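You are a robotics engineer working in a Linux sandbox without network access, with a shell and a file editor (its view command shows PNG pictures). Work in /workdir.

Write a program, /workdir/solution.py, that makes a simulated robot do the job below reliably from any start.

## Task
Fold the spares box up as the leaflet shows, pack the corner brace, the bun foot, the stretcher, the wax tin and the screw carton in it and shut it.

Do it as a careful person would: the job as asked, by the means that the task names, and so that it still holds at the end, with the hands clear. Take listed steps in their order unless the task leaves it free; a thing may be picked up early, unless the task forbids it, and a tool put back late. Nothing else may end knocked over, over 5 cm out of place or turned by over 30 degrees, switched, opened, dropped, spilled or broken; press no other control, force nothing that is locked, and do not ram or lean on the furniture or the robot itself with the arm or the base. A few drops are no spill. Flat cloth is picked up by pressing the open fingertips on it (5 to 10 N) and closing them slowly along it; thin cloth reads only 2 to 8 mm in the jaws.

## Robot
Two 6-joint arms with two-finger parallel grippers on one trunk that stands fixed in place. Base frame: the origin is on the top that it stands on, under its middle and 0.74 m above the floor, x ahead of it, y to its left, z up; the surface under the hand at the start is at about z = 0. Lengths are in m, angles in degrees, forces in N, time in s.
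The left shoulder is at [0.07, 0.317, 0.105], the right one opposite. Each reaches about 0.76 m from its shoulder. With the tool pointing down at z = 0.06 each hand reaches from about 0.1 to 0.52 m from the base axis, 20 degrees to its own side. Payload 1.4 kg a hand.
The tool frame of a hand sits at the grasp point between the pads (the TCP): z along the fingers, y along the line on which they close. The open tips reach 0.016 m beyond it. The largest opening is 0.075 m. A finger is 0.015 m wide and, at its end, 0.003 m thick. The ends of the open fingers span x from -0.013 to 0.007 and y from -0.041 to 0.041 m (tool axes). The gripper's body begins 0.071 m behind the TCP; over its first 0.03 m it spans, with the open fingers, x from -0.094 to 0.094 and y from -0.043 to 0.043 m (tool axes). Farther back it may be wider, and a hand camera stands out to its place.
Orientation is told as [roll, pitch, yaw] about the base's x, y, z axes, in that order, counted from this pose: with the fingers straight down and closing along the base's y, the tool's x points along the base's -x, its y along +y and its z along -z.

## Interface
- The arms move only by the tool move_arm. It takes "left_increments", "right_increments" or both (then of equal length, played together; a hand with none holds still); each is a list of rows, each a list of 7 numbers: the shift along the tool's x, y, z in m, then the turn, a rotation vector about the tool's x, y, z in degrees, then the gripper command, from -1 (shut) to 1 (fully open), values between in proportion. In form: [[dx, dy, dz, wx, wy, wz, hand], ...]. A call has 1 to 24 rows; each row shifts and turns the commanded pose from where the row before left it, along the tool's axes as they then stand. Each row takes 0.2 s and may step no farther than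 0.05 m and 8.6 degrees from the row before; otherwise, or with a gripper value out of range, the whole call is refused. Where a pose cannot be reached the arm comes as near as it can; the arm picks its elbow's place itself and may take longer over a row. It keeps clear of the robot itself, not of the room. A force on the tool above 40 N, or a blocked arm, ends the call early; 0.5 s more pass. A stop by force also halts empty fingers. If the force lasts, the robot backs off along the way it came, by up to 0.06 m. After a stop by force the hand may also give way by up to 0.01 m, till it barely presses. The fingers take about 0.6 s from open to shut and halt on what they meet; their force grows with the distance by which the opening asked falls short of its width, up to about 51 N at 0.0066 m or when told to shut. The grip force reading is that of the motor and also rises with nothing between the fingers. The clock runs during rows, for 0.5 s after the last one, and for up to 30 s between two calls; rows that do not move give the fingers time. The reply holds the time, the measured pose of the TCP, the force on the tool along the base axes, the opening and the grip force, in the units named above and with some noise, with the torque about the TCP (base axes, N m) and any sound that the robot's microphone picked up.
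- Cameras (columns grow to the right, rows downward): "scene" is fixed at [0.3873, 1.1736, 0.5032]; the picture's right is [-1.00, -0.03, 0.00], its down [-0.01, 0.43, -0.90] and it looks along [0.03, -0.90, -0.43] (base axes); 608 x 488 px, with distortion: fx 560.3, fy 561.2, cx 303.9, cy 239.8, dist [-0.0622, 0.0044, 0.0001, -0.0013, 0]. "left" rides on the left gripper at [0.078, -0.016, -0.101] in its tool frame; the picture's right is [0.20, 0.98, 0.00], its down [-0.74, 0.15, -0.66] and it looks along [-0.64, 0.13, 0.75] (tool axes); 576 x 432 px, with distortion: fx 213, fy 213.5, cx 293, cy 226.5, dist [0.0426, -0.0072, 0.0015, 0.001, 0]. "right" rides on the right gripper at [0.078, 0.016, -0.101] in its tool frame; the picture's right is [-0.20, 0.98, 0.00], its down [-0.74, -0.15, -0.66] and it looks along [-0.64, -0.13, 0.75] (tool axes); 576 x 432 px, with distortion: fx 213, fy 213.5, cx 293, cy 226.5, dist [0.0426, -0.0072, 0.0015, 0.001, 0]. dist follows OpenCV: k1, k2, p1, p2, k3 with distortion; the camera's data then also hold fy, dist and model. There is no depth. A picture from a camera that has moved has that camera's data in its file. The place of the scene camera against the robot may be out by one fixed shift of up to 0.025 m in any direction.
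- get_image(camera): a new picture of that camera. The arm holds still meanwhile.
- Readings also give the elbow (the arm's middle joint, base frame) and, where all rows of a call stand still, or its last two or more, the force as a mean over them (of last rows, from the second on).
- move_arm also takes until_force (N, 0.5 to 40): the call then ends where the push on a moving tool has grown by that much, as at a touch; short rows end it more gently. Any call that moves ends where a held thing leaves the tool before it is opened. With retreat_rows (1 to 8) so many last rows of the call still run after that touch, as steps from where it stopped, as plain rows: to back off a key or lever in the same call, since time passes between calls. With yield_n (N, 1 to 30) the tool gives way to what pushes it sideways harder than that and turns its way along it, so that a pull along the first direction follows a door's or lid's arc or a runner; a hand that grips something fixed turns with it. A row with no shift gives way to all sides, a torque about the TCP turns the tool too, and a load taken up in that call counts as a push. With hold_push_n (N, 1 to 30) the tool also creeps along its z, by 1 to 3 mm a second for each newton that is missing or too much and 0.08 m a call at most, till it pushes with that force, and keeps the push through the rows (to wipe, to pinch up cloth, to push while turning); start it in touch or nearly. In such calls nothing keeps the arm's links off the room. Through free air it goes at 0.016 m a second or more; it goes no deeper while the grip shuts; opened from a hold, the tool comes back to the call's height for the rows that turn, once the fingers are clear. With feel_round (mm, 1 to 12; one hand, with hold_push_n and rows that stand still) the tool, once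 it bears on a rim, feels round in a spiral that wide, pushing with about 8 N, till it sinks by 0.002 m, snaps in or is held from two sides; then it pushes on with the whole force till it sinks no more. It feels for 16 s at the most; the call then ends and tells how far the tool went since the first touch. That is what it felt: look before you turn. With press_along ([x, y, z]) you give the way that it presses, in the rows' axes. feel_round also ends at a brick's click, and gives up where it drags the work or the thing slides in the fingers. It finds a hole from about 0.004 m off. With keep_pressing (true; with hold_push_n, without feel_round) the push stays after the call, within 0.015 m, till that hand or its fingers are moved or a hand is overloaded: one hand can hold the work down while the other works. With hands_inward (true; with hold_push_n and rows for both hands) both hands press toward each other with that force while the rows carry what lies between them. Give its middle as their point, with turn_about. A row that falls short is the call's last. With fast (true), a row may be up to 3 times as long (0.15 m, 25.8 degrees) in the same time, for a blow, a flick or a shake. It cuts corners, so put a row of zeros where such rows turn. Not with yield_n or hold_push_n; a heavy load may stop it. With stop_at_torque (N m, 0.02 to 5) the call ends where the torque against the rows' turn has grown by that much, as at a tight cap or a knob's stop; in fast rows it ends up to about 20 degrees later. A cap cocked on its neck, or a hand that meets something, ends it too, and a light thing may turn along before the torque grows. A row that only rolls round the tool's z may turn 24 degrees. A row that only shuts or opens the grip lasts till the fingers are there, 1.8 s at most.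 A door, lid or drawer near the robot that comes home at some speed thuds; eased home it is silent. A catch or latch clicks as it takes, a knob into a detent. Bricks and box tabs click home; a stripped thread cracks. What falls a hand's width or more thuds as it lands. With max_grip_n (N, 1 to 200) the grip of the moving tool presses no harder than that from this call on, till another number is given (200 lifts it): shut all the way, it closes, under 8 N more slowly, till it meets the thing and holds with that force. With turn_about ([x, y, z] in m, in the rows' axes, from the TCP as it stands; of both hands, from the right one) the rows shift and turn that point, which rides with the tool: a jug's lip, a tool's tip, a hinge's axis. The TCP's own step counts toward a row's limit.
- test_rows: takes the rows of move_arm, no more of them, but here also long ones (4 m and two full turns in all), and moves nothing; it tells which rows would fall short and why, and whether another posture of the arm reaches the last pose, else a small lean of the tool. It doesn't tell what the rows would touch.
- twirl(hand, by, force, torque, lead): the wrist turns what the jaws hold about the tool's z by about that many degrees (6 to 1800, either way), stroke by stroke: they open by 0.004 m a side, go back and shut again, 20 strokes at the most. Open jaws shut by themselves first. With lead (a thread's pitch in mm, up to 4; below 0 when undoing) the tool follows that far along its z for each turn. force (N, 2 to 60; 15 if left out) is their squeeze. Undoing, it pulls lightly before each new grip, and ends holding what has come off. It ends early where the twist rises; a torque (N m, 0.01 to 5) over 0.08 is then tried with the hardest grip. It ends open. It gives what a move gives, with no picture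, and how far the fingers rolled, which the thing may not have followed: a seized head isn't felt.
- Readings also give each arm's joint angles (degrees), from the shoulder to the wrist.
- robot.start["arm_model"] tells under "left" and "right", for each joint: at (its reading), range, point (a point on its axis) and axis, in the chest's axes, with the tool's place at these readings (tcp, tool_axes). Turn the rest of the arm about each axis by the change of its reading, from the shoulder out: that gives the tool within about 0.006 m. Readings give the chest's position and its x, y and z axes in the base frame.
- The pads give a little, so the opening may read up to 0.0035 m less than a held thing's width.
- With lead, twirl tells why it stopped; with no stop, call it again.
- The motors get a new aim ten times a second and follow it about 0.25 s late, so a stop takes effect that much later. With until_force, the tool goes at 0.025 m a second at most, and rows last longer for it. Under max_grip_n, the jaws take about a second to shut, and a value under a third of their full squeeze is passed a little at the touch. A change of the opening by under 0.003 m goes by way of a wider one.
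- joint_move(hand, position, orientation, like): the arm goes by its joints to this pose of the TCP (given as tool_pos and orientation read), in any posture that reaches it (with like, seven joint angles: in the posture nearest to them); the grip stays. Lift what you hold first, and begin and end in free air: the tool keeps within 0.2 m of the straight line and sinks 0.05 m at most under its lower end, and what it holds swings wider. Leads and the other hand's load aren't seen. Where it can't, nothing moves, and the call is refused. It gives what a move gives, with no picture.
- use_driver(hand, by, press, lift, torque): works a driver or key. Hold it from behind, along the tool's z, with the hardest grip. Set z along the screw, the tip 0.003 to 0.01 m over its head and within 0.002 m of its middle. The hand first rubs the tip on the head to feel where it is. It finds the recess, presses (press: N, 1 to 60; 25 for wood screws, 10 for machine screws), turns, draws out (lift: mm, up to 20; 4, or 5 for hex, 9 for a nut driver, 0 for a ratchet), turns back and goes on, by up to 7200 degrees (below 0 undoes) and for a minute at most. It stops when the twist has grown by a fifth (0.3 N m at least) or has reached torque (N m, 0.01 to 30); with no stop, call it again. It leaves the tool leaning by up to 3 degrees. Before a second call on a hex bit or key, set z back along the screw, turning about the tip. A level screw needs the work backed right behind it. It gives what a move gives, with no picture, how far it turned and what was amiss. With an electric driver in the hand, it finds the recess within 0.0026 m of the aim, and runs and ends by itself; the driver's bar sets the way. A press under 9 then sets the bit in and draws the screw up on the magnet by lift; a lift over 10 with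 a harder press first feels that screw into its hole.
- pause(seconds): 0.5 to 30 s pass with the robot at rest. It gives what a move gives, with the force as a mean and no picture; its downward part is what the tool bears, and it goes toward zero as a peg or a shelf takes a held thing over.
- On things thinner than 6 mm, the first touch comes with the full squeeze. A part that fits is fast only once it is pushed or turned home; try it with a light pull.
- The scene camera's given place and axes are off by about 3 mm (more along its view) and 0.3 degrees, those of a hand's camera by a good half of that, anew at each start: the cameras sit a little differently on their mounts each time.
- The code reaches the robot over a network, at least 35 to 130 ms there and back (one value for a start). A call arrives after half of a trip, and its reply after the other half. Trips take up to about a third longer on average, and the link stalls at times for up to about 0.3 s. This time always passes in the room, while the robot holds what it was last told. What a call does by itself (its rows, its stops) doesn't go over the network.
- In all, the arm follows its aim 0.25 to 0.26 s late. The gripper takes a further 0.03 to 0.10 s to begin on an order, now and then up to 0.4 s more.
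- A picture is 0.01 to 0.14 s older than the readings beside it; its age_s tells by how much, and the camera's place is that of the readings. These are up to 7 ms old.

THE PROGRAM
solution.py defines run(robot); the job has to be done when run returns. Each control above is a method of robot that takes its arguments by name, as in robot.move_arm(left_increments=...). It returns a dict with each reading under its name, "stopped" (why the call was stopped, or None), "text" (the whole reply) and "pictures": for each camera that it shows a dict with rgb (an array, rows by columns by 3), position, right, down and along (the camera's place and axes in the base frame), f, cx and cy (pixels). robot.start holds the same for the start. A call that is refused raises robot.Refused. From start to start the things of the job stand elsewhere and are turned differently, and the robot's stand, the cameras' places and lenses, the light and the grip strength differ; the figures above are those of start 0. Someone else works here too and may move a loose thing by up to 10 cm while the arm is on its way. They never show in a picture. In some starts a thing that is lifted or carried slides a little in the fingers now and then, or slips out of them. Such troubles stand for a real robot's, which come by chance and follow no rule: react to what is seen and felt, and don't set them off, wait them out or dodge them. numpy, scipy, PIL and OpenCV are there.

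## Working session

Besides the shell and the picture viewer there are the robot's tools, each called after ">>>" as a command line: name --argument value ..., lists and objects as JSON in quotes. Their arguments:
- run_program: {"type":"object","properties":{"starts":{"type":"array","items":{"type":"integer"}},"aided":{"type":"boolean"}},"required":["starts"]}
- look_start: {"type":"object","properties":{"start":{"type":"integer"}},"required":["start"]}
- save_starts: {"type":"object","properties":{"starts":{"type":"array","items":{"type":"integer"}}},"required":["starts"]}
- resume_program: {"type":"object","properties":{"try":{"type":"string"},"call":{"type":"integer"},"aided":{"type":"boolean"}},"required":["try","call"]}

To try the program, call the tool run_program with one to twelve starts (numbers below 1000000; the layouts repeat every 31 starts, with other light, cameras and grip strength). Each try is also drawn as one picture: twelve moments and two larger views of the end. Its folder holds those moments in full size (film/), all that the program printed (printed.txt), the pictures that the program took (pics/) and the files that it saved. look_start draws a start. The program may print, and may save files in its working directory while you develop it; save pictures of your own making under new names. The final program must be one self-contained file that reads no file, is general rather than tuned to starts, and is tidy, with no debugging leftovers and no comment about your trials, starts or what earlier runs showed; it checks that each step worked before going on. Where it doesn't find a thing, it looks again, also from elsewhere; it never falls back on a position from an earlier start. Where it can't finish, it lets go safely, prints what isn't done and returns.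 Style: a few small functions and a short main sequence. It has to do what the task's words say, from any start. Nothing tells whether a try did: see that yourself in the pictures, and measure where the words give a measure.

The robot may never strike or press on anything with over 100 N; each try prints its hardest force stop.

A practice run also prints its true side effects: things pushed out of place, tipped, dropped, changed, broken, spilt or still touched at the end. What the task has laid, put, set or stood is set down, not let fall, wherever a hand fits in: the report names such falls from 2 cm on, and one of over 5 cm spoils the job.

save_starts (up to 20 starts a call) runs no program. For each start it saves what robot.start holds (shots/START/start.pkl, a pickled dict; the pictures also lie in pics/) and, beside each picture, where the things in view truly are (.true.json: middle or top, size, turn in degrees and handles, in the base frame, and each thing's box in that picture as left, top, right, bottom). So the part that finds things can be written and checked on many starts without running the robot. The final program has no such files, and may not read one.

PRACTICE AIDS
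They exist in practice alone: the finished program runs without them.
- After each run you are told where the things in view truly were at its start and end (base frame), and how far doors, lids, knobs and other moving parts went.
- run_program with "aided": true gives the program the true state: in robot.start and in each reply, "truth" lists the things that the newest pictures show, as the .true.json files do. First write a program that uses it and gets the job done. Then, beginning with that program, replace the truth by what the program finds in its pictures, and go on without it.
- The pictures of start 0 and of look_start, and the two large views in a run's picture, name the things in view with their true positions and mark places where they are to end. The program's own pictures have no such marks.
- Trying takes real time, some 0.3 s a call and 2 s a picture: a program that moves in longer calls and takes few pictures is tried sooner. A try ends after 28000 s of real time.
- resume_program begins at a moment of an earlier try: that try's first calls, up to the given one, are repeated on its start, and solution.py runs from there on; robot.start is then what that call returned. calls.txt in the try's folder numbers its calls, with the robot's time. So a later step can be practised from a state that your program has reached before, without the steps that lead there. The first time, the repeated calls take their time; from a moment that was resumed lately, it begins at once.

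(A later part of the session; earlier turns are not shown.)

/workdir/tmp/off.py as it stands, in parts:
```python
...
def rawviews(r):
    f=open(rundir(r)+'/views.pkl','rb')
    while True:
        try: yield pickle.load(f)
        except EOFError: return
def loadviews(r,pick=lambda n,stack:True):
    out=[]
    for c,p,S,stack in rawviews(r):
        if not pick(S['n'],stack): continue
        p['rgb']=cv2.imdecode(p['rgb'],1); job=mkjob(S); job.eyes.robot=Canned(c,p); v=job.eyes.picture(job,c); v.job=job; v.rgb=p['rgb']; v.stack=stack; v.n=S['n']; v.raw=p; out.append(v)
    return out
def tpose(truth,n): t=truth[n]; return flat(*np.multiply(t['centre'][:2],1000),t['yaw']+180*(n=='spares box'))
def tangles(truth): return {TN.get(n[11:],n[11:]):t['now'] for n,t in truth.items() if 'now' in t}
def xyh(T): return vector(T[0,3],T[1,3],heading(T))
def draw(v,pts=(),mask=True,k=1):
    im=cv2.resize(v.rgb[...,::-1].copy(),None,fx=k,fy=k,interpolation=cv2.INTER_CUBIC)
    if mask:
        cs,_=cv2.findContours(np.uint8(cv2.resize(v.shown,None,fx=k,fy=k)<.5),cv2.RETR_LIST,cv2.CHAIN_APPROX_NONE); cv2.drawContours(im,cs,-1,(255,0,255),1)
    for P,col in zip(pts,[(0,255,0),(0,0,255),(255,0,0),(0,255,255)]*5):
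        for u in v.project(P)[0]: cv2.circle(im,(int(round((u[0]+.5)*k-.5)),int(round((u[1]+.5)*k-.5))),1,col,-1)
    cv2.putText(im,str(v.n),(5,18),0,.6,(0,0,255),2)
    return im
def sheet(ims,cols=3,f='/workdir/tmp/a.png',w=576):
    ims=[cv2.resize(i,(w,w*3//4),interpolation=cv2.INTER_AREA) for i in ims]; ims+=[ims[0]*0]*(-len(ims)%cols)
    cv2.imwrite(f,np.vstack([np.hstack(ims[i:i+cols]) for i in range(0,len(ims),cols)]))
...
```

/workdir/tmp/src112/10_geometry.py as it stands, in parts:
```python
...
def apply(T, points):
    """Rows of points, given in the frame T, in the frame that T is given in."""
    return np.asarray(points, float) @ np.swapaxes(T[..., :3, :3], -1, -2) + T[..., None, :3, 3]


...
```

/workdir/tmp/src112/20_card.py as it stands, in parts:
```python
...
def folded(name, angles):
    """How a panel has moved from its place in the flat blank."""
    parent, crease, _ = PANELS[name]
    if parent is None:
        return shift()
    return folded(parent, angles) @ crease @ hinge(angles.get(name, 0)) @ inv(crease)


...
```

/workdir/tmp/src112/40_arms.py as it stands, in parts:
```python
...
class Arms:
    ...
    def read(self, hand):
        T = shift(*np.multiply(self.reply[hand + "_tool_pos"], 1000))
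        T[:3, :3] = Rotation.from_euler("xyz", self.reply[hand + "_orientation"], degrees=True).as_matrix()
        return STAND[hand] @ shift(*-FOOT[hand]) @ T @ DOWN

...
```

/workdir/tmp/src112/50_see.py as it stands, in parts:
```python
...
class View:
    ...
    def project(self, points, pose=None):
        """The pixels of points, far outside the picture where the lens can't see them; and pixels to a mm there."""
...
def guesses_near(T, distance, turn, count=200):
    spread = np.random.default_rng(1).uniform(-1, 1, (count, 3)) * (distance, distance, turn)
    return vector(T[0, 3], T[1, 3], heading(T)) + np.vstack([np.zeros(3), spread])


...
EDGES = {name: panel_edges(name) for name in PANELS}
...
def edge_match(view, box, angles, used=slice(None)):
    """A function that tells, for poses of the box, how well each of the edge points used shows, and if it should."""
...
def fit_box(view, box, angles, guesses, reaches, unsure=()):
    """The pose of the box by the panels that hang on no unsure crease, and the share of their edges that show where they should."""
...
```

```bash
cd /workdir && cat src/50_see.py
```

```text
# ---------------------------------------------------------------- pictures

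def ramp(value, low, high):
    return np.clip((value - low) / (high - low), 0, 1)


# How much a pixel has each colour, from how much lighter, redder and yellower than the bench it is.
COLOURS = {"card": lambda light, red, yellow: ramp(red + yellow, 0.08, 0.34) * ramp(np.abs(red - 0.66 * yellow), 0.14, 0.08),
           "wood": lambda light, red, yellow: ramp(red - 0.66 * yellow, 0.04, 0.13) * ramp(red, 0.08, 0.2),
           "yellow": lambda light, red, yellow: ramp(yellow - 1.5 * red, 0.1, 0.3),
           "green": lambda light, red, yellow: ramp(yellow - 1.5 * red, 0.15, 0.45) * ramp(red - 0.09 * yellow, 0.02, -0.01),
           "paper": lambda light, red, yellow: ramp(light, 0.2, 0.45) * ramp(red + yellow, 0.25, 0.15),
           "metal": lambda light, red, yellow: ramp(red + yellow, 0.3, 0.12),
           "blue": lambda light, red, yellow: ramp(red + yellow, -0.12, -0.4),
           "carton": lambda light, *hues: np.maximum(COLOURS["paper"](light + 0.1, *hues), COLOURS["blue"](light, *hues))}


class View:
    """A picture, with its lens, its camera's pose and the part of it that the robot hides."""

    def __init__(self, picture, camera):
        self.camera, self.dist = camera, np.array(picture.get("dist", np.zeros(5)), float)
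        self.lens = np.array([[picture["f"], 0, picture["cx"] - 0.5], [0, picture.get("fy", picture["f"]), picture["cy"] - 0.5], [0, 0, 1]])
        self.pose = shift(*np.multiply(picture["position"], 1000))
        self.pose[:3, :3] = Rotation.from_matrix(np.column_stack([picture[k] for k in ("right", "down", "along")])).as_matrix()
        r, g, b = cv2.split(np.log(cv2.GaussianBlur(np.asarray(picture["rgb"], np.float32), (0, 0), 0.7) + 8))
        self.tones = np.array([g, r - g, g - b])
        self.shown = np.ones(g.shape, np.float32)

    def project(self, points, pose=None):
        """The pixels of points, far outside the picture where the lens can't see them; and pixels to a mm there."""
        pose = self.pose if pose is None else pose
        seen = (points - place(pose)) @ pose[:3, :3]
        depth = np.maximum(seen[..., 2], norm(seen[..., :2], axis=-1) / 4 + 0.1)
        x, y = seen[..., 0] / depth, seen[..., 1] / depth
        k1, k2, p1, p2, k3 = self.dist
        r2 = np.minimum(x * x + y * y, 3.2)
        scale = 1 + r2 * (k1 + r2 * (k2 + r2 * k3))
        u, v = x * scale + 2 * p1 * x * y + p2 * (r2 + 2 * x * x), y * scale + p1 * (r2 + 2 * y * y) + 2 * p2 * x * y
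        return vector(u, v) * self.lens.diagonal()[:2] + self.lens[:2, 2], self.lens[0, 0] / depth

    def on_level(self, pixels, z):
        """The points at height z that these pixels show."""
        x, y = cv2.undistortPoints(np.reshape(pixels, (-1, 1, 2)).astype(float), self.lens, self.dist)[:, 0].T
        rays = vector(x, y, 1) @ self.pose[:3, :3].T
        return place(self.pose) + rays * (z - self.pose[2, 3]) / np.minimum(rays[:, 2:], -1e-3)

    def blot(self, mask, corners):
        """Clear the part of a mask that a convex body covers."""
        points = np.linspace(corners[:, None], corners, 9).reshape(-1, 3)
        points = points[(points - place(self.pose)) @ self.pose[:3, 2] > -30]
        if len(points):
            cv2.fillConvexPoly(mask, cv2.convexHull(self.project(points)[0].round().astype(np.int32)), 0)

    def colour(self, name):
        return COLOURS[name](*self.tones).astype(np.float32)


def sample(image, pixels):
    rows = pixels.reshape(-1, pixels.shape[-2], 2).astype(np.float32)
    return cv2.remap(image, rows, None, cv2.INTER_LINEAR).reshape(pixels.shape[:-1])


class Eyes:
    """Takes pictures, and knows how the cameras sit and how they show the grey of the bench."""

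    def __init__(self, robot):
        self.robot, self.grey, self.given = robot, {}, {}
        for hand in FOOT:
            tool = shift(*np.multiply(robot.start[hand + "_tool_pos"], 1000))
            tool[:3, :3] = Rotation.from_matrix(np.transpose(robot.start["arm_model"][hand]["tool_axes"])).as_matrix()
            self.given[hand] = TCP @ inv(tool) @ View(robot.start["pictures"][hand], hand).pose
        self.mount = dict(self.given)

    def picture(self, job, camera):
        view = View(self.robot.get_image(camera=camera)["pictures"][camera], camera)
        if camera in FOOT:
            q = joints(camera, STAND[camera] @ shift(*-FOOT[camera]) @ view.pose @ inv(self.given[camera]))
            view.joints = q + sag(camera, q)
            view.pose = links(camera, view.joints + job.arms.error[camera])[-1] @ self.mount[camera]
        for hand in FOOT:
            self.hide_arm(view, hand, job.arms.angles(hand), job.arms.width(hand))
        self.balance(view)
        return view

    def hide_arm(self, view, hand, q, width):
        own = len(HAND_BALLS) + 2 if hand == view.camera else 0
        centres = np.vstack([balls(hand, q, width)[own:], apply(STAND[hand], np.outer((30, 90, 150), Z))])
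        pixels, scales = view.project(centres)
        for pixel, radius in zip(pixels.astype(int).tolist(), scales * (np.r_[RADII[own:], 45, 45, 45] + 8)):
            cv2.circle(view.shown, pixel, int(min(radius, 250)), 0, -1)
        if own:
            T = view.pose @ inv(self.mount[hand])
            finger = np.vstack([vector(*grid((8, -8), (-1.5, 5), 2)), vector(*grid((9, -72), (-3, 29), -74))]) + Y * width / 2
            for part in (finger, finger * (1, -1, 1), vector(*grid((9, -96), np.array([1, -1]) * max(52, width / 2 + 30), (-72, -150)))):
                view.blot(view.shown, apply(T, part))

    def balance(self, view):
        """Make the picture's tones relative to the bench's."""
        pixels = view.project(apply(BENCH, vector(*grid(np.arange(30, 400, 12), np.arange(-440, 700, 12), 0))))[0]
        tones = np.array([sample(tone, pixels) for tone in view.tones]).T
        grey = (sample(view.shown, pixels) == 1) & (np.abs(tones[:, 1:].sum(1)) < 0.2) & (tones[:, 0] > 4.2)
        known = self.grey.setdefault(view.camera, [])
        if grey.sum() > 60:
            known.append(np.median(tones[grey], axis=0))
        view.tones -= np.median(known or [(4.7, 0, 0)], axis=0).astype(np.float32)[:, None, None]


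def search(score, guesses, reaches, arm):
    """The best of the guesses (x, y, heading), refined at ever shorter reach, and its score; arm is the thing's radius."""
    random = np.random.default_rng(0)
    for reach in reaches:
        scores = np.concatenate([score(flat(*guesses[k:k + 1000].T), reach) for k in range(0, len(guesses), 1000)])
        best = guesses[np.argsort(-scores)[:8]]
        guesses = np.vstack([best, best.repeat(25, 0) + random.normal(size=(200, 3)) * reach * (0.6, 0.6, 35 / arm)])
    return flat(*best[0]), scores.max()


def guesses_near(T, distance, turn, count=200):
    spread = np.random.default_rng(1).uniform(-1, 1, (count, 3)) * (distance, distance, turn)
    return vector(T[0, 3], T[1, 3], heading(T)) + np.vstack([np.zeros(3), spread])


# ---------------------------------------------------------------- finding the box

def depth_inside(name, points):
    """How far points of the flat blank lie inside a panel's outline."""
    corners = PANELS[name].corners
    inward = np.cross(Z, np.roll(corners, -1, 0) - corners)
    inward /= norm(inward, axis=1)[:, None]
    return (points @ inward.T - dot(corners, inward)).min(-1)


def panel_edges(name):
    """Points on a panel's free edges and on its own crease, the way along them, and which are on the crease."""
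    points, along, side = along_outline(PANELS[name].corners, 6)
    crease = (side == len(PANELS[name].corners) - 1) & (name != "floor")
    joined = np.max([depth_inside(other, points + np.cross(along, Z) * 0.3) for other in PANELS], axis=0) > 0
    return [each[crease | ~joined] for each in (points + Z * CARD / 2, along, crease)]


EDGES = {name: panel_edges(name) for name in PANELS}


def box_edges(angles):
    """Points on the box's edges, points a mm along them, a mm outside and on the card's face; and which of them make a line."""
    points, sharp = [], []
    shape = np.broadcast(0, *angles.values()).shape
    for name, (on, along, crease) in EDGES.items():
        T = np.broadcast_to(folded(name, angles), shape + (4, 4))
        points.append([apply(T, on + offset) for offset in (0, along, np.cross(along, Z), np.outer(~crease, Z * CARD / 2))])
        sharp.append(~crease | (np.broadcast_to(angles.get(name, 0), shape)[..., None] > 40))
    return *np.concatenate(points, axis=-2), np.concatenate(sharp, axis=-1)


def unhidden(points, eye, angles):
    """Which points no panel hides from the eye, all in the box's frame."""
    clear = True
    for name in PANELS:
        T = shift(z=-CARD / 2) @ inv(folded(name, angles))
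        a, b = apply(T, points), apply(T, [eye])
        part = a[..., 2] / (a[..., 2] - b[..., 2] + 1e-9)
        clear = clear & ~((part > 0.02) & (part < 1) & (depth_inside(name, a + (b - a) * part[..., None]) > -1.5))
    return clear


def across(view, on, along, outside, pose=None):
    """Pixels of points on edges, the outward way across the edges in the picture, and pixels to a mm."""
    pixels, scale = view.project(on, pose)
    way = (view.project(along, pose)[0] - pixels)[..., ::-1] * (1, -1)
    way /= norm(way, axis=-1, keepdims=True) + 1e-9
    return pixels, way * np.sign(dot(view.project(outside, pose)[0] - pixels, way))[..., None], scale


def edge_match(view, box, angles, used=slice(None)):
    """A function that tells, for poses of the box, how well each of the edge points used shows, and if it should."""
    *points, sharp = box_edges(angles)
    points, card = [each[..., used, :] for each in points], view.colour("card")
    sharp = sharp[..., used] & unhidden(points[0], place(inv(box) @ view.pose), angles)

    def match(boxes, reach):
        *edges, faces = (apply(boxes, each) for each in points)
        pixels, way, scale = across(view, *edges)
        pixels += way * np.abs(dot(view.project(faces)[0] - pixels, way))[..., None]
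        way *= np.maximum(reach * scale, 1.3)[..., None]
        (card_in, light_in, shown_in), (card_out, light_out, shown_out) = (
            [sample(image, side) for image in (card, view.tones[0], view.shown)] for side in (pixels - way, pixels + way))
        shading = card_in * card_out * ramp(np.abs(light_in - light_out), 0.03, 0.3) * (reach < 6)
        shown = sharp * shown_in * shown_out
        return (card_in - card_out + 0.7 * shading) * shown, shown

    return match


def hangs_on(name, creases):
    return name is not None and (name in creases or hangs_on(PANELS[name].parent, creases))


def fit_box(view, box, angles, guesses, reaches, unsure=()):
    """The pose of the box by the panels that hang on no unsure crease, and the share of their edges that show where they should."""
    sure = np.concatenate([np.full(len(edges[0]), not hangs_on(name, unsure)) for name, edges in EDGES.items()])
    match = edge_match(view, box, angles, np.flatnonzero(sure)[::1 + len(guesses) // 2000])
    fitted, _ = search(lambda boxes, reach: match(boxes, reach)[0].sum(-1) - np.minimum(norm(place(boxes - box), axis=-1), 30) / 6,
                       guesses, reaches, 170)
    found, shown = np.sum(match(fitted, 3), axis=1)
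    return fitted, found / (shown + 10)


def fit_angles(view, box, angles, creases):
    """The angles of one or two creases."""
    best, count = ((56, 61), (44, 17))[len(creases) - 1]
    for span, reaches in ((best + 3, (2 * len(creases), 4 * len(creases))), (7, (1.5, 3))):
        trials = best + vector(*grid(*[np.linspace(-span, span, count)] * len(creases)))
        match = edge_match(view, box, {**angles, **dict(zip(creases, trials.T))})
        best = trials[np.argmax(sum((found - 0.1 * shown).sum(-1) for found, shown in (match(box, reach) for reach in reaches)))]
    return dict(zip(creases, best))


def flat_outline():
    """Points on the top edge of the flat blank where it borders on the bench, as box_edges gives them."""
    on, along, outside, _, sharp = box_edges({})
    free = sharp & (np.max([depth_inside(name, on + 7 * (outside - on)) for name in PANELS], axis=0) < -3)
    free &= ~((on[:, 1] > 190) & (np.abs(np.abs(on[:, 0]) - 56) < 20))  # the tabs
    return np.array([on, along, outside])[:, free] + Z * CARD / 2


def find_outline(view, pose, outline, reach):
    """The points of the blank's outline that show within reach pixels of their place, their pixels and the way across."""
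    pixels, way, _ = across(view, *outline, pose)
    steps = np.arange(-reach - 2, reach + 2.1, 0.5)
    lines = pixels[:, None] + way[:, None] * steps[:, None]
    profile = sample(view.colour("card") if reach > 4 else view.tones.sum(0), lines)
    drop = profile[:, :-4] - profile[:, 4:]
    peak = np.maximum(drop - 0.7 * drop.max(1, keepdims=True), 0) * (np.abs(np.arange(drop.shape[1]) - drop.argmax(1)[:, None]) < 4)
    offset = peak @ steps[2:-2] / (peak.sum(1) + 1e-9)
    good = (drop.max(1) > 0.12) & (np.abs(offset) < reach) & (sample(view.shown, lines).min(1) == 1)
    return good, (pixels + way * offset[:, None])[good], way[good]


def calibrate(job, views):
    """Fit the blank's pose and each arm's joint errors, camera mount and stand to the blank's outline."""
    eyes, box, outline = job.eyes, job.scene.box, flat_outline()
    of_arm = [0.5, 0.5, 0.5, 3, 2, 4, 1.5, 1.5, 1.5, 0.15, 0.15, 0.15, 12, 4, 1.5, 0.3, 0.4]
    doubt = np.r_[30, 30, 5, of_arm * 2, np.tile([0.1, 0.05, 0.05, 0.05, 0.05, 0.08], len(views))]
    found = np.zeros(len(doubt))

    def arm(hand, x):
        return motion(FOOT[hand] + x[12:15], (x[15], x[16] - 0.9, 0)), x[:6], eyes.given[hand] @ motion(x[6:9], x[9:12])

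    def poses(view, x):
        stand, error, mount = arm(view.camera, x[3:20])
        return stand @ inv(STAND[view.camera]) @ links(view.camera, view.joints + error + x[20:])[-1] @ mount, box @ flat(*x[:3])

    parts = [np.r_[:3, np.arange(3, 20) + 17 * (view.camera == RIGHT), 37 + 6 * k:43 + 6 * k] for k, view in enumerate(views)]
    for reach in (60, 50, 40, 32, 25, 20, 14, 10, 6, 4, 3, 3):
        stiff, misses = np.diag(doubt ** -2.0), []
        pull = stiff @ found
        for view, part in zip(views, parts):
            camera, blank_pose = poses(view, found[part])
            good, pixels, way = find_outline(view, camera, apply(blank_pose, outline), reach)
            miss = np.array([dot(view.project(apply(B, outline[0, good]), C)[0] - pixels, way)
                             for C, B in (poses(view, x) for x in found[part] + 1e-4 * np.eye(27, 26, -1))])
            slope, weight = (miss[1:] - miss[0]) / 1e-4, 1 / (max(0.45, reach / 8) ** 2 + miss[0] ** 2)
            stiff[np.ix_(part, part)] += slope * weight @ slope.T
            pull[part] += slope * weight @ miss[0]
            misses += [np.median(np.abs(miss[0])) if good.sum() > 20 else reach]
        found -= np.linalg.solve(stiff, pull)
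    if np.percentile(misses, 80) > 0.4:
        raise Snag("the blank's outline doesn't fit the pictures")
    for view, part in zip(views, parts):
        view.pose, job.scene.box = poses(view, found[part])
    for hand, x in zip(FOOT, found[3:37].reshape(2, 17)):
        stand, error, eyes.mount[hand] = arm(hand, x)
        job.arms.correct(hand, stand, error)


# ---------------------------------------------------------------- finding the other things

def looks(name):
    """The colour and the corners of each convex part by which a thing is known."""
    if name == "leaflet":
        return [("paper", apply(spin(X, LEAFLET_SLOPE), vector(*grid((-0.5, 0.5), (0, 1), 0)) * LEAFLET))]
    colour, size, _, corners = SOLIDS[name]
    if name == "stretcher":
        block, (x, angle) = vector(*grid((48, 68), (-10.5, 10.5), (0, 21))), grid((-48, 48), np.arange(0, 360, 45))
        return [(colour, vector(x, 9.5 * cos(angle), 10.5 + 9.5 * sin(angle))), (colour, block), (colour, block * (-1, 1, 1))]
    top = corners[corners[:, 2] == size[2]]
    if colour == "carton":
        return [(colour, top), ("blue", np.maximum(top, (-size[0], 9, 0)))]
    return [(colour, {"wood": corners, "green": corners * (0.88, 0.88, 1), "yellow": top * (0.88, 0.88, 1)}.get(colour, top))]


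def silhouette_match(view, colour, shown, corners, reach):
    """For convex bodies, how much more of a colour lies just inside their outline than outside, and how much shows."""
    pixels, scale = view.project(corners)
    ways = vector(cos(np.arange(0, 360, 15)), sin(np.arange(0, 360, 15)))
    hull = np.take_along_axis(pixels, np.argmax(pixels @ ways.T, axis=1)[..., None], axis=1)
    sides = np.roll(hull, -1, 1) - hull
    length = norm(sides, axis=-1) + 1e-6
    out = sides[..., ::-1] * (1, -1) / length[..., None] * np.maximum(reach * scale.mean(1), 1.2)[:, None, None]
    found = visible = 0
    for part in (0.1, 0.3, 0.5, 0.7, 0.9):
        inner, outer = hull + part * sides - out, hull + part * sides + out
        weight = sample(shown, inner) * sample(shown, outer) * length / length.sum(1, keepdims=True) / 5
        found, visible = found + dot(sample(colour, inner) - sample(colour, outer), weight), visible + weight.sum(1)
    return np.array([found, visible]) * np.minimum(2 * scale.mean(1), 1) ** 2


def blob_guesses(view, colour, level):
    """A guess at every heading for each patch of a colour on the bench."""
    _, _, stats, centres = cv2.connectedComponentsWithStats(cv2.morphologyEx(np.uint8(colour > 0.5), cv2.MORPH_CLOSE, np.ones((3, 3))))
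    points = view.on_level(centres, level)
    across_bench = apply(inv(BENCH), points)[:, 0]
    area = stats[:, cv2.CC_STAT_AREA] / view.project(points)[1] ** 2
    points = points[(area > 250) & (area < 15000) & (across_bench > 0) & (across_bench < BENCH_DEPTH + 10) & (norm(points, axis=1) < 1150)]
    return [guesses_near(shift(*point), 22, 180, 1500) for point in points]


def open_to_view(scene, name, view, where):
    """The part of a picture without things of a like colour, and without walls in front of a pose, if one is given."""
    def grown(corners, margin):
        return corners + margin * np.sign(corners - corners.mean(0))

    shown = view.shown.copy()
    for other, T in scene.places.items():
        for colour, corners in looks(other):
            if other != name and colour in ("paper", "green", looks(name)[0][0]):
                view.blot(shown, apply(T, grown(corners, 4 if colour == "wood" else 8)))
    for wall in scene.angles if where is not None else []:
        T = scene.box @ folded(wall, scene.angles)
        if wall != "wall top" and apply(inv(T), [place(view.pose), place(where) + 20 * Z])[:, 2].prod() < 0:
            view.blot(shown, apply(T, grown(PANELS[wall].corners, 4)))
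    return shown


def fit_thing(scene, name, views, guesses=None, reaches=(7, 5, 3, 2, 1.2, 1)):
    """The pose of a thing that fits the pictures best, and how well (0 to 1)."""
    parts, images, before = looks(name), [], None if guesses is None else scene.places.get(name)
    level = shift(z=0 if before is None else before[2, 3])
    for view in views:
        shown = open_to_view(scene, name, view, before)
        images += [(view, view.colour(colour), shown, corners) for colour, corners in parts]
    if guesses is None:
        guesses = [each for view, colour, shown, corners in images[::len(parts)] for each in blob_guesses(view, colour * shown, corners[:, 2].mean())]
        if not guesses:
            return None, 0
        guesses = np.vstack(guesses)[::1 + len(guesses) // 5]

    def score(poses, reach):
        found, visible = sum(silhouette_match(*each, apply(level @ poses, corners), reach) for *each, corners in images) / len(parts)
        return found / np.maximum(visible + 0.1, 0.8)

    T, _ = search(score, guesses, reaches, norm(parts[-1][1][:, :2], axis=1).max())
    return level @ T, score(T[None], max(3, reaches[-1]))[0]


def recognise(job, name, views, guesses=None):
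    """Fit a thing; one that has fallen may lie on another face, or lean and fit less well."""
    if name not in job.fallen:
        return fit_thing(job.scene, name, views, guesses)
    fits = []
    for solid in FACES[name]:
        SOLIDS[name] = solid
        fits.append(fit_thing(job.scene, name, views, guesses))
    best = np.argmax([score - 0.12 * bool(k) for k, (_, score) in enumerate(fits)])
    SOLIDS[name] = FACES[name][best]
    return fits[best][0], fits[best][1] + 0.1
```

```bash
cd /workdir && for s in 118 119; do tail -c 1500 runs/112_start$s*/printed.txt; echo; done; cat > tmp/e1.py <<'E'
exec(open('/workdir/tmp/off.py').read())
for r in ('112.118','112.119','112.117'):
    for c,p,S,stack in rawviews(r):
        if 'look_again' in stack and S['job']['unsure']: print(r,S['n'],S['job']['unsure'],stack[-4:])
E
python3 tmp/e1.py
```

```text
|0@0 |1@61 ~the left arm fell short (stopped in row 8 (left hand): the f
LS=60 LS=84 |2@111 |3@139 INJ@167 fold_up+25 9/36 ~i
RS=69 RS=80 |4@184 LFE=79 |5@208 INJ@211 bend+2 1/5 ~i
RFE=102/-0.7 |6@220 LBE=90 |7@235 RBE=91 |8@246 IW=50 |9@281 INJ@289 lock_front+15 10/41 ~i
FW=0 IW=48 ~the inner wall didn't roll in
FW=0 IW=59/None ~the inner wall didn't roll in
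FW=0 IW=59/None ~the inner wall didn't roll in
FW=0 IW=62/None ~the inner wall didn't roll in
FW=1 IW=59 FAILED lock the front wall the left arm fell short (stopped in row 3 (right hand): the force on the tool passed its limit at 40 N (the readings are from after the stop))

|0@0 <screw carton 60 err[ 23. -19.] -62 s0.38 t0> |1@64 LS=84 |2@96 |3@105 RS=74 ~the right side stands at only 74 degrees
RS=79 |4@150 LFE=80 |5@166 INJ@171 bend+5 1/34 ~i
RFE=102/1.0 |6@180 LBE=92 |7@195 RBE=92 |8@211 INJ@232 lever+17 23/24 ~i
IW=49 IW=51 |9@256 ~the inner wall didn't roll in
FW=1 IW=57/60.5 ~the inner wall didn't roll in
FW=2 IW=57/61.4 INJ@304 lock_front+17 4/7 ~i
FW=3/-0.4 IW=56/61.5 ~the inner wall didn't roll in
FW=1 IW=57/61.7 ~the inner wall didn't roll in
FW=2 IW=59/61.8 FAILED lock the front wall the inner wall didn't roll in

112.118 87 ['left side'] ['attempt', 'look_again', 'inspect', 'look_at']
112.118 173 ['right side'] ['attempt', 'look_again', 'inspect', 'look_at']
112.118 220 ['right front ear'] ['attempt', 'look_again', 'inspect', 'look_at']
112.118 298 ['front wall', 'inner wall'] ['attempt', 'look_again', 'inspect', 'look_at']
112.118 317 ['front wall', 'inner wall'] ['attempt', 'look_again', 'inspect', 'look_at']
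112.118 336 ['front wall', 'inner wall'] ['attempt', 'look_again', 'inspect', 'look_at']
112.118 355 ['front wall', 'inner wall'] ['attempt', 'look_again', 'inspect', 'look_at']
112.118 375 ['front wall', 'inner wall'] ['attempt', 'look_again', 'inspect', 'look_at']
112.119 180 ['right front ear'] ['attempt', 'look_again', 'inspect', 'look_at']
112.119 238 ['inner wall'] ['attempt', 'look_again', 'inspect', 'look_at']
112.119 275 ['front wall', 'inner wall'] ['attempt', 'look_again', 'inspect', 'look_at']
112.119 294 ['front wall', 'inner wall'] ['attempt', 'look_again', 'inspect', 'look_at']
112.119 313 ['front wall', 'inner wall'] ['attempt', 'look_again', 'inspect', 'look_at']
112.119 332 ['front wall', 'inner wall'] ['attempt', 'look_again', 'inspect', 'look_at']
112.119 351 ['front wall', 'inner wall'] ['attempt', 'look_again', 'inspect', 'look_at']
112.117 196 ['left back ear'] ['attempt', 'look_again', 'inspect', 'look_at']
112.117 296 ['front wall'] ['attempt', 'look_again', 'inspect', 'look_at']
112.117 540 ['right wing'] ['attempt', 'look_again', 'inspect', 'look_at']
112.117 624 ['back wall', 'lid'] ['attempt', 'look_again', 'inspect', 'look_at']
```

```bash
cd /workdir && cat tmp/debug.py tmp/x8.py tmp/x7h.py
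```

```text
# ---- development harness
import pickle,time,traceback,os,copy
np.set_printoptions(suppress=True,precision=0,linewidth=220)
TN={'left lid wing':'left wing','right lid wing':'right wing','lid flap':'flap'}
AB=lambda n:''.join(w[0] for w in n.split()).upper() if ' ' in n else n[:3].upper()
TRIES=5
class Spy:
    def __init__(s,robot): s.robot=robot; s.start=robot.start; s.Refused=robot.Refused; s.truth={}; s.fresh={}; s.n=0; s.log=[]; s.W=shift(); s.note(robot.start)
    def note(s,r):
        if 'truth' in r: s.fresh={t['name']:t for t in r['truth']}; s.truth.update(s.fresh)
    def __getattr__(s,name):
        def call(**k):
            r=getattr(s.robot,name)(**k); s.n+=1
            if name=='test_rows':
                if 'short' in r['text']: print('T-',end=' ')
                return r
            s.note(r); s.last=r
            ex=[l.replace(' hand out of reach, approached as far as the arm can','')[:110] for l in r['text'].split('\n') if not l.startswith(('left_','right_','chest','time_s','stops so')) and 'allow a turn' not in l and 'held thing' not in l and not l.startswith('stopped')] if name!='get_image' else []
            if ex: print(f'!{s.n}',ex)
            if name!='get_image':
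                s.log.append((s.n,[f.name for f in traceback.extract_stack()[5:-1] if f.name not in('w','send','move','act','attempt')],{h:tuple(v) for h,v in JOB.arms.step.items()},{k:v for k,v in r.items() if k!='pictures'},[h[:-11] for h in k if 'incr' in h])); s.log[-1][3]['scene']=copy.deepcopy(vars(JOB.scene))
            return r
        return call
    def pose(s,n): t=s.truth[n]; return s.W@flat(*np.multiply(t['centre'][:2],1000),t['yaw']+180*(n=='spares box'))
    def angles(s,fresh=False): return {TN.get(n[11:],n[11:]):t['now'] for n,t in (s.fresh if fresh else s.truth).items() if 'now' in t}
def wrap(n,f,where=None):
    g=getattr(where,n) if where else globals()[n]
    def w(*a,**k): r=g(*a,**k); o=f(r,*a); return r if o is None else o
    setattr(where,n,w) if where else globals().__setitem__(n,w)
def state(job):
    return copy.deepcopy(dict(arms={k:({h:tuple(s) for h,s in v.items()} if k=='step' else {a:b for a,b in v.items() if a!='pictures'} if k=='reply' else v) for k,v in vars(job.arms).items() if k!='robot'},scene=vars(job.scene),eyes={k:v for k,v in vars(job.eyes).items() if k not in('robot','views')},job={k:v for k,v in vars(job).items() if k not in('arms','scene','eyes')},stand=STAND,W=SPY.W,truth=SPY.truth,fresh=SPY.fresh,n=SPY.n))
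def keep(view,eyes,job,camera):
    p=dict(SPY.last['pictures'][camera]); p['rgb']=cv2.imencode('.png',np.asarray(p['rgb'],np.uint8))[1]
    pickle.dump((camera,p,state(job),[f.name for f in traceback.extract_stack()[5:-2] if f.name!='w']),open('views.pkl','ab'))
wrap('picture',keep,Eyes)
def d_box(r,view,box,angles,*a):
    if 'spares box' in SPY.fresh and view.camera!='scene':
        e=inv(SPY.pose('spares box'))@r[0]; bad=norm(place(e))>9 or abs(heading(e))>3.2
        if bad or r[1]<.35: print(f'<box {SPY.n} err{place(e)[:2]} {heading(e):.1f} s{r[1]:.2f}>',end=' ')
        if CHEAT and (bad or r[1]<.3): return SPY.pose('spares box'),1
def d_angle(r,job,*names):
    for name in names:
        t=SPY.angles(1).get(name); r=job.scene.angles[name]; print(f'{AB(name)}={r:.0f}'+f'/{t}'*bool(t is None or abs(t-r)>2.5),end=' ')
        if CHEAT and t is not None and abs(t-r)>2: job.scene.angles[name]=t
def d_thing(r,scene,name,views,*a):
    if name in SPY.truth and name not in('leaflet','tape measure') and (name in SPY.fresh or len(views)>1):
        e=inv(SPY.pose(name))@(r[0] if r[0] is not None else shift()); m=360 if 'brace' in name else 180; a=0 if SOLIDS[name].rounding else (heading(e)+m/2)%m-m/2; bad=norm(place(e)[:2])>7 or abs(a)>6
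        if (bad and r[1]>.3) or (r[1]<.5 and not bad): print(f'<{name} {SPY.n} err{place(e)[:2]} {a:.0f} s{r[1]:.2f} t{SPY.truth[name]["tilt"]}>',end=' ')
        if CHEAT and (bad or r[1]<.55): return SPY.pose(name),1
wrap('calibrate',lambda r,j,v:setattr(SPY,'W',j.scene.box@inv(SPY.pose('spares box'))@SPY.W)); wrap('fit_box',d_box); wrap('inspect',d_angle); wrap('fit_thing',d_thing)
wrap('stage',lambda r,*a:print(str(r).replace(' ','').replace("'",''),end=' '))
wrap('carry_box',lambda r,j,s:print(f'CARRY{s}->{spot_of(j.scene.box)}',end=' '))
wrap('take_hold',lambda r,j,n,h,g:print(f'pick {AB(n)}:{h[0]} s{g.skew} l{g.lean}{"T"*int(g.play<20)} w{j.arms.width(h):.0f}',end=' '))
wrap('nudge',lambda r,j,n,h:print(f'nudge@{SPY.n}',r,end=' '))
wrap('recognise',lambda r,j,n,*a:print(f'[{SOLIDS[n].colour}{SOLIDS[n].size[2]:.0f} {r[1]:.2f}]',end=' ') if j.fallen.get(n) and r[1]>.35 else None)
wrap('make_room',lambda r,j,n:print('ROOM',r,end=' '))
def restore(robot,r,step,call=None):
        global SPY,JOB
        SPY=Spy(robot); S=pickle.load(open(f'/workdir/runs/{r}/state{step}.pkl','rb')); STAND.update(S['stand']); SPY.W=S['W']
        job=JOB=Job.__new__(Job); vars(job).update(S['job']); SPY.truth={**S['truth'],**SPY.truth}; SPY.n=S['n']
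        for k,c in(('arms',Arms),('scene',Scene),('eyes',Eyes)):
            o=c.__new__(c); vars(o).update(S[k]); setattr(job,k,o)
        vars(job).setdefault('fallen',{}); vars(job).setdefault('creased',{n for n,a in job.scene.angles.items() if a>35}); vars(job.arms).setdefault('refused',{h:[] for h in FOOT}); job.arms.robot=job.eyes.robot=SPY; job.arms.step={h:Step(*s) for h,s in job.arms.step.items()}
        if call:
            e=[e for e in pickle.load(open(f'/workdir/runs/{r}/log.pkl','rb'))[0] if e[0]==call][0]; a=job.arms; SPY.n=call
            a.reply=robot.start; a.step={h:Step(*s) for h,s in e[2].items()}; a.command={h:a.aim(h,s) for h,s in a.step.items()}; vars(job.scene).update(e[3].get('scene',{}))
        return job
def say(tag,h,*names):
    B=SPY.pose('spares box'); a=JOB.arms; A=SPY.angles(1); f=lambda x:' '.join('%d'%round(v) for v in np.ravel(x))
    print(tag,'at',f(place(inv(B)@a.pose(h))),'w',f(a.width(h)),'F',f(np.array(a.reply.get(h+'_mean force',a.reply[h+'_contact_force']))@B[:3,:3]),*[f'{AB(n)}{A[n]:.1f}' for m in names for n in A if AB(n)==m])
def run(robot):
    global SPY,JOB
    SPY=Spy(robot); first=0
    if RESUME: job=restore(robot,*RESUME); first=RESUME[1]
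    else: job=JOB=Job(SPY)
    try:
        for k,st in list(enumerate(STEPS))[first:UNTIL]:
            pickle.dump(state(job),open(f'state{k}.pkl','wb')); print(f'|{k}@{SPY.n}',end=' ')
            attempt(job,*st[1:]) if k+1!=UNTIL else st[1](job,*st[2:])
        pickle.dump(state(job),open(f'state{k+1}.pkl','wb')); print('DONE',SPY.n,job.arms.reply['time_s'],f'cpu{time.process_time():.0f}')
    except Snag as e: print('FAILED',st[0],e)
    except Exception as e: print('CRASH',repr(e),[(f.name,f.lineno) for f in traceback.extract_tb(e.__traceback__)][-3:])
    finally: pickle.dump((SPY.log,job.arms.error),open('log.pkl','wb'))

import sys
TRIES=6
rng=np.random.default_rng(int.from_bytes(os.urandom(4),'big')); DROPS={}; CUR=[None]; K=[0]
ROWS={1:260,3:260,4:65,5:65,6:70,7:70,8:170,9:220,15:8,16:170,17:260,18:260,19:8,20:230}
PLAN={int(k):rng.uniform(0,ROWS[k]) for k in [*rng.choice([1,3,4,5,6,7,8,9,9,9,16,17,18],4),20]}
_att=attempt
def attempt(job,work,*a):
    K[0]=[i for i,s in enumerate(STEPS) if s[1] is work and all(np.all(x==y) for x,y in zip(s[2:],a))][0]
    return _att(job,work,*a)
wrap('take_hold',lambda r,j,n,h,g:CUR.__setitem__(0,n))
_send=Arms.send
def send(s,hand,aims,carrying,options):
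    n=CUR[0]; who=sys._getframe(2).f_code.co_name
    if who=='act' and K[0] in PLAN:
        PLAN[K[0]]-=len(aims)
        if PLAN[K[0]]<0:
            k=max(1,int(len(aims)+PLAN.pop(K[0]))); _send(s,hand,aims[:k],carrying,options); f=sys._getframe(3)
            s.step[hand]=Step(s.pose(hand),s.step[hand].width); print(f'INJ@{SPY.n} {f.f_code.co_name}+{f.f_lineno-f.f_code.co_firstlineno} {k}/{len(aims)}',end=' ')
            raise Snag('i')
    if carrying and who=='travel' and not DROPS.get(n) and rng.random()<.3:
        DROPS[n]=1; k=max(1,int(len(aims)*rng.uniform(.05,.8))); rest=[(T,s.width(hand)+22) for T,w in aims[k:k+3]]
        try: _send(s,hand,aims[:k]+rest,True,options)
        except Slipped: pass
        s.step[hand]=Step(s.pose(hand),0); s.move(hand,s.step[hand],hold=3); print(f'DROP {AB(n)}@{SPY.n}',place(inv(JOB.scene.box)@s.pose(hand)),end=' ')
        raise Slipped('x')
    return _send(s,hand,aims,carrying,options)
Arms.send=send

def S(tag): 
    a=JOB.arms; A=SPY.angles(1); B=SPY.pose('spares box'); T=inv(B)@a.pose(LEFT); an=[A.get(n) for n in('front wall','wall top','inner wall')]
    print(tag,place(T),'lean%.1f w%.1f ff%.0f'%(np.degrees(np.arcsin(T[1,2])),a.width(LEFT),a.reply['left_finger_force']),np.array(a.reply['left_contact_force'])@B[:3,:3],an,round(sum(x or 0 for x in an),1))
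def hard(robot):
    job=restore(robot,'104_start109',9,253); a=job.arms; a.command[LEFT]=between(a.read(LEFT),a.command[LEFT],.07); a.heard=''
    return job
```

```bash
cd /workdir && cat > tmp/e1.py <<'E'
exec(open('/workdir/tmp/off.py').read())
ims=[]
for r,n0 in (('112.118',220),('112.119',180)):
    v=loadviews(r,lambda n,s:n==n0)[0]; j=v.job; B=j.W@tpose(j.truth,'spares box'); A=dict(j.scene.angles)
    box,s=fit_box(v,j.scene.box,A,guesses_near(j.scene.box,25,6),(12,8,5,3,2,1),['right front ear'])
    print(r,A,tangles(j.truth)['right side'],xyh(inv(B)@box),s)
    T=np.arange(-9,125,3.)
    m=edge_match(v,box,{**A,'right front ear':T})
    for reach in (1.5,2,4):
        f,sh=m(box,reach); print(reach,np.round(f.sum(-1)-f.sum(-1).min(),1),sh.sum(-1)-sh.sum(-1).min())
    for a in(0,102):
        P=apply(box@folded('right front ear',{**A,'right front ear':a}),EDGES['right front ear'][0])
        im=draw(v,[P],k=3); c=v.project(P)[0].mean(0)*3 if a==0 else c
        x,y=np.clip(c.astype(int)-(240,180),0,None); ims.append(im[y:y+360,x:x+480])
    ims.append(draw(v))
sheet(ims,3,w=480)
E
python3 tmp/e1.py
```

```text
112.118 {'left side': np.float64(84.46666666666667), 'right side': np.float64(79.6), 'left front ear': np.float64(79.36666666666666)} 79.4 [ 0.6   1.96 -0.08] 0.6587567
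1.5 [0.  0.  0.  0.  0.  0.  0.  0.  0.1 0.  0.2 0.3 0.2 0.  0.1 0.1 0.1 0.1 0.1 0.1 0.1 0.2 0.3 0.3 0.5 0.3 0.  0.  0.1 0.4 0.  0.1 0.2 0.  0.7 3.6 2.4 2.6 1.9 1.6 1.1 0.8 0.8 0.9 1.5] [ 0.    0.    0.    0.    0.    0.    0.    0.28  3.61  7.16  9.11 10.21 11.87 12.13 13.89 14.   14.75 15.14 15.82 16.02 16.64 17.   17.   17.   17.   17.06 17.01 17.06 17.42 17.13 17.36 17.57 17.18
 17.23 17.02 17.   17.   17.   17.   17.   17.   16.19 16.   16.   16.  ]
2 [0.  0.  0.  0.  0.  0.  0.  0.  0.1 0.1 0.2 0.4 0.2 0.  0.2 0.1 0.1 0.1 0.1 0.2 0.2 0.3 0.4 0.5 0.7 0.4 0.  0.  0.2 0.4 0.  0.1 0.3 0.  1.1 3.7 2.5 3.  2.3 1.9 1.5 1.  1.  0.9 1.6] [ 0.    0.    0.    0.    0.    0.    0.    0.28  3.5   7.03  9.06 10.15 11.88 12.03 13.88 14.   14.75 15.08 15.76 15.98 16.44 17.   17.   17.   17.   17.05 17.02 17.03 17.47 17.2  17.39 17.51 17.31
 17.19 17.   17.   17.   17.   17.   17.   16.71 16.11 16.   16.   15.66]
4 [0.  0.  0.  0.  0.  0.  0.  0.  0.2 0.3 0.5 0.9 0.8 0.4 0.5 0.5 0.5 0.3 0.2 0.4 0.5 0.9 1.  1.1 1.1 0.8 0.4 0.2 0.3 0.3 0.7 0.3 0.5 1.8 3.7 3.8 1.5 3.6 4.1 2.7 2.4 1.8 1.1 2.1 1.3] [ 0.    0.    0.    0.    0.    0.    0.    0.    1.94  5.03  7.47  9.85 10.85 12.   12.79 13.66 14.19 15.   15.   15.38 16.   16.54 17.   17.   17.   17.   17.   17.1  17.15 17.21 17.61 17.24 17.37
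 17.2  17.   17.   17.   17.   17.   16.85 16.19 16.   16.   15.78 15.  ]
112.119 {'left side': np.float64(83.76666666666667), 'right side': np.float64(78.66666666666666), 'left front ear': np.float64(80.3)} 78.5 [-1.25  0.46  0.15] 0.6412695
1.5 [0.  0.  0.  0.  0.  0.  0.  0.  0.  0.  0.  0.  0.1 0.1 0.2 0.1 0.  0.  0.  0.  0.  0.2 0.3 0.3 0.2 0.  0.  0.  0.3 0.1 0.1 0.1 0.1 0.  2.4 3.6 3.2 3.5 2.3 1.5 1.2 1.2 1.3 0.9 1.4] [ 0.    0.    0.    0.    0.    0.    0.    0.    0.    0.18  2.69  5.33  8.    9.45 10.14 11.58 12.   12.94 13.22 13.8  14.27 15.   15.   15.   15.   15.   15.14 15.3  15.91 16.05 16.23 15.9  15.6
 15.46 15.24 15.   15.   15.   15.   15.   14.94 14.01 14.   14.   13.  ]
2 [0.  0.  0.  0.  0.  0.  0.  0.  0.  0.  0.  0.  0.1 0.2 0.2 0.1 0.1 0.  0.  0.  0.1 0.3 0.4 0.4 0.3 0.1 0.  0.  0.3 0.2 0.2 0.1 0.2 0.2 3.  3.7 3.3 3.6 2.5 1.8 1.3 1.4 1.6 1.3 1.4] [ 0.    0.    0.    0.    0.    0.    0.    0.    0.    0.16  2.62  5.1   8.    9.32 10.08 11.56 12.   12.73 13.18 13.75 14.27 15.   15.   15.   15.01 15.   15.1  15.25 16.   15.77 16.33 16.15 15.5
 15.29 15.16 15.   15.   15.   15.   15.   14.53 14.   14.   14.   13.  ]
4 [0.  0.  0.  0.  0.  0.  0.  0.  0.  0.  0.  0.2 0.4 0.5 0.7 0.6 0.5 0.3 0.2 0.3 0.4 0.6 0.8 0.8 0.6 0.4 0.  0.3 0.2 0.6 0.4 0.4 0.9 2.8 3.8 1.5 1.8 4.2 4.1 2.9 2.5 2.7 2.4 1.5 1. ] [ 0.    0.    0.    0.    0.    0.    0.    0.    0.    0.    0.38  3.7   6.46  7.97  9.92 10.77 11.84 12.11 13.   13.04 13.79 14.78 15.   15.   15.   15.   15.05 15.   15.29 15.68 15.83 16.15 15.94
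 15.29 15.18 15.   15.   15.   15.   14.56 14.   14.   14.   13.   13.  ]
```

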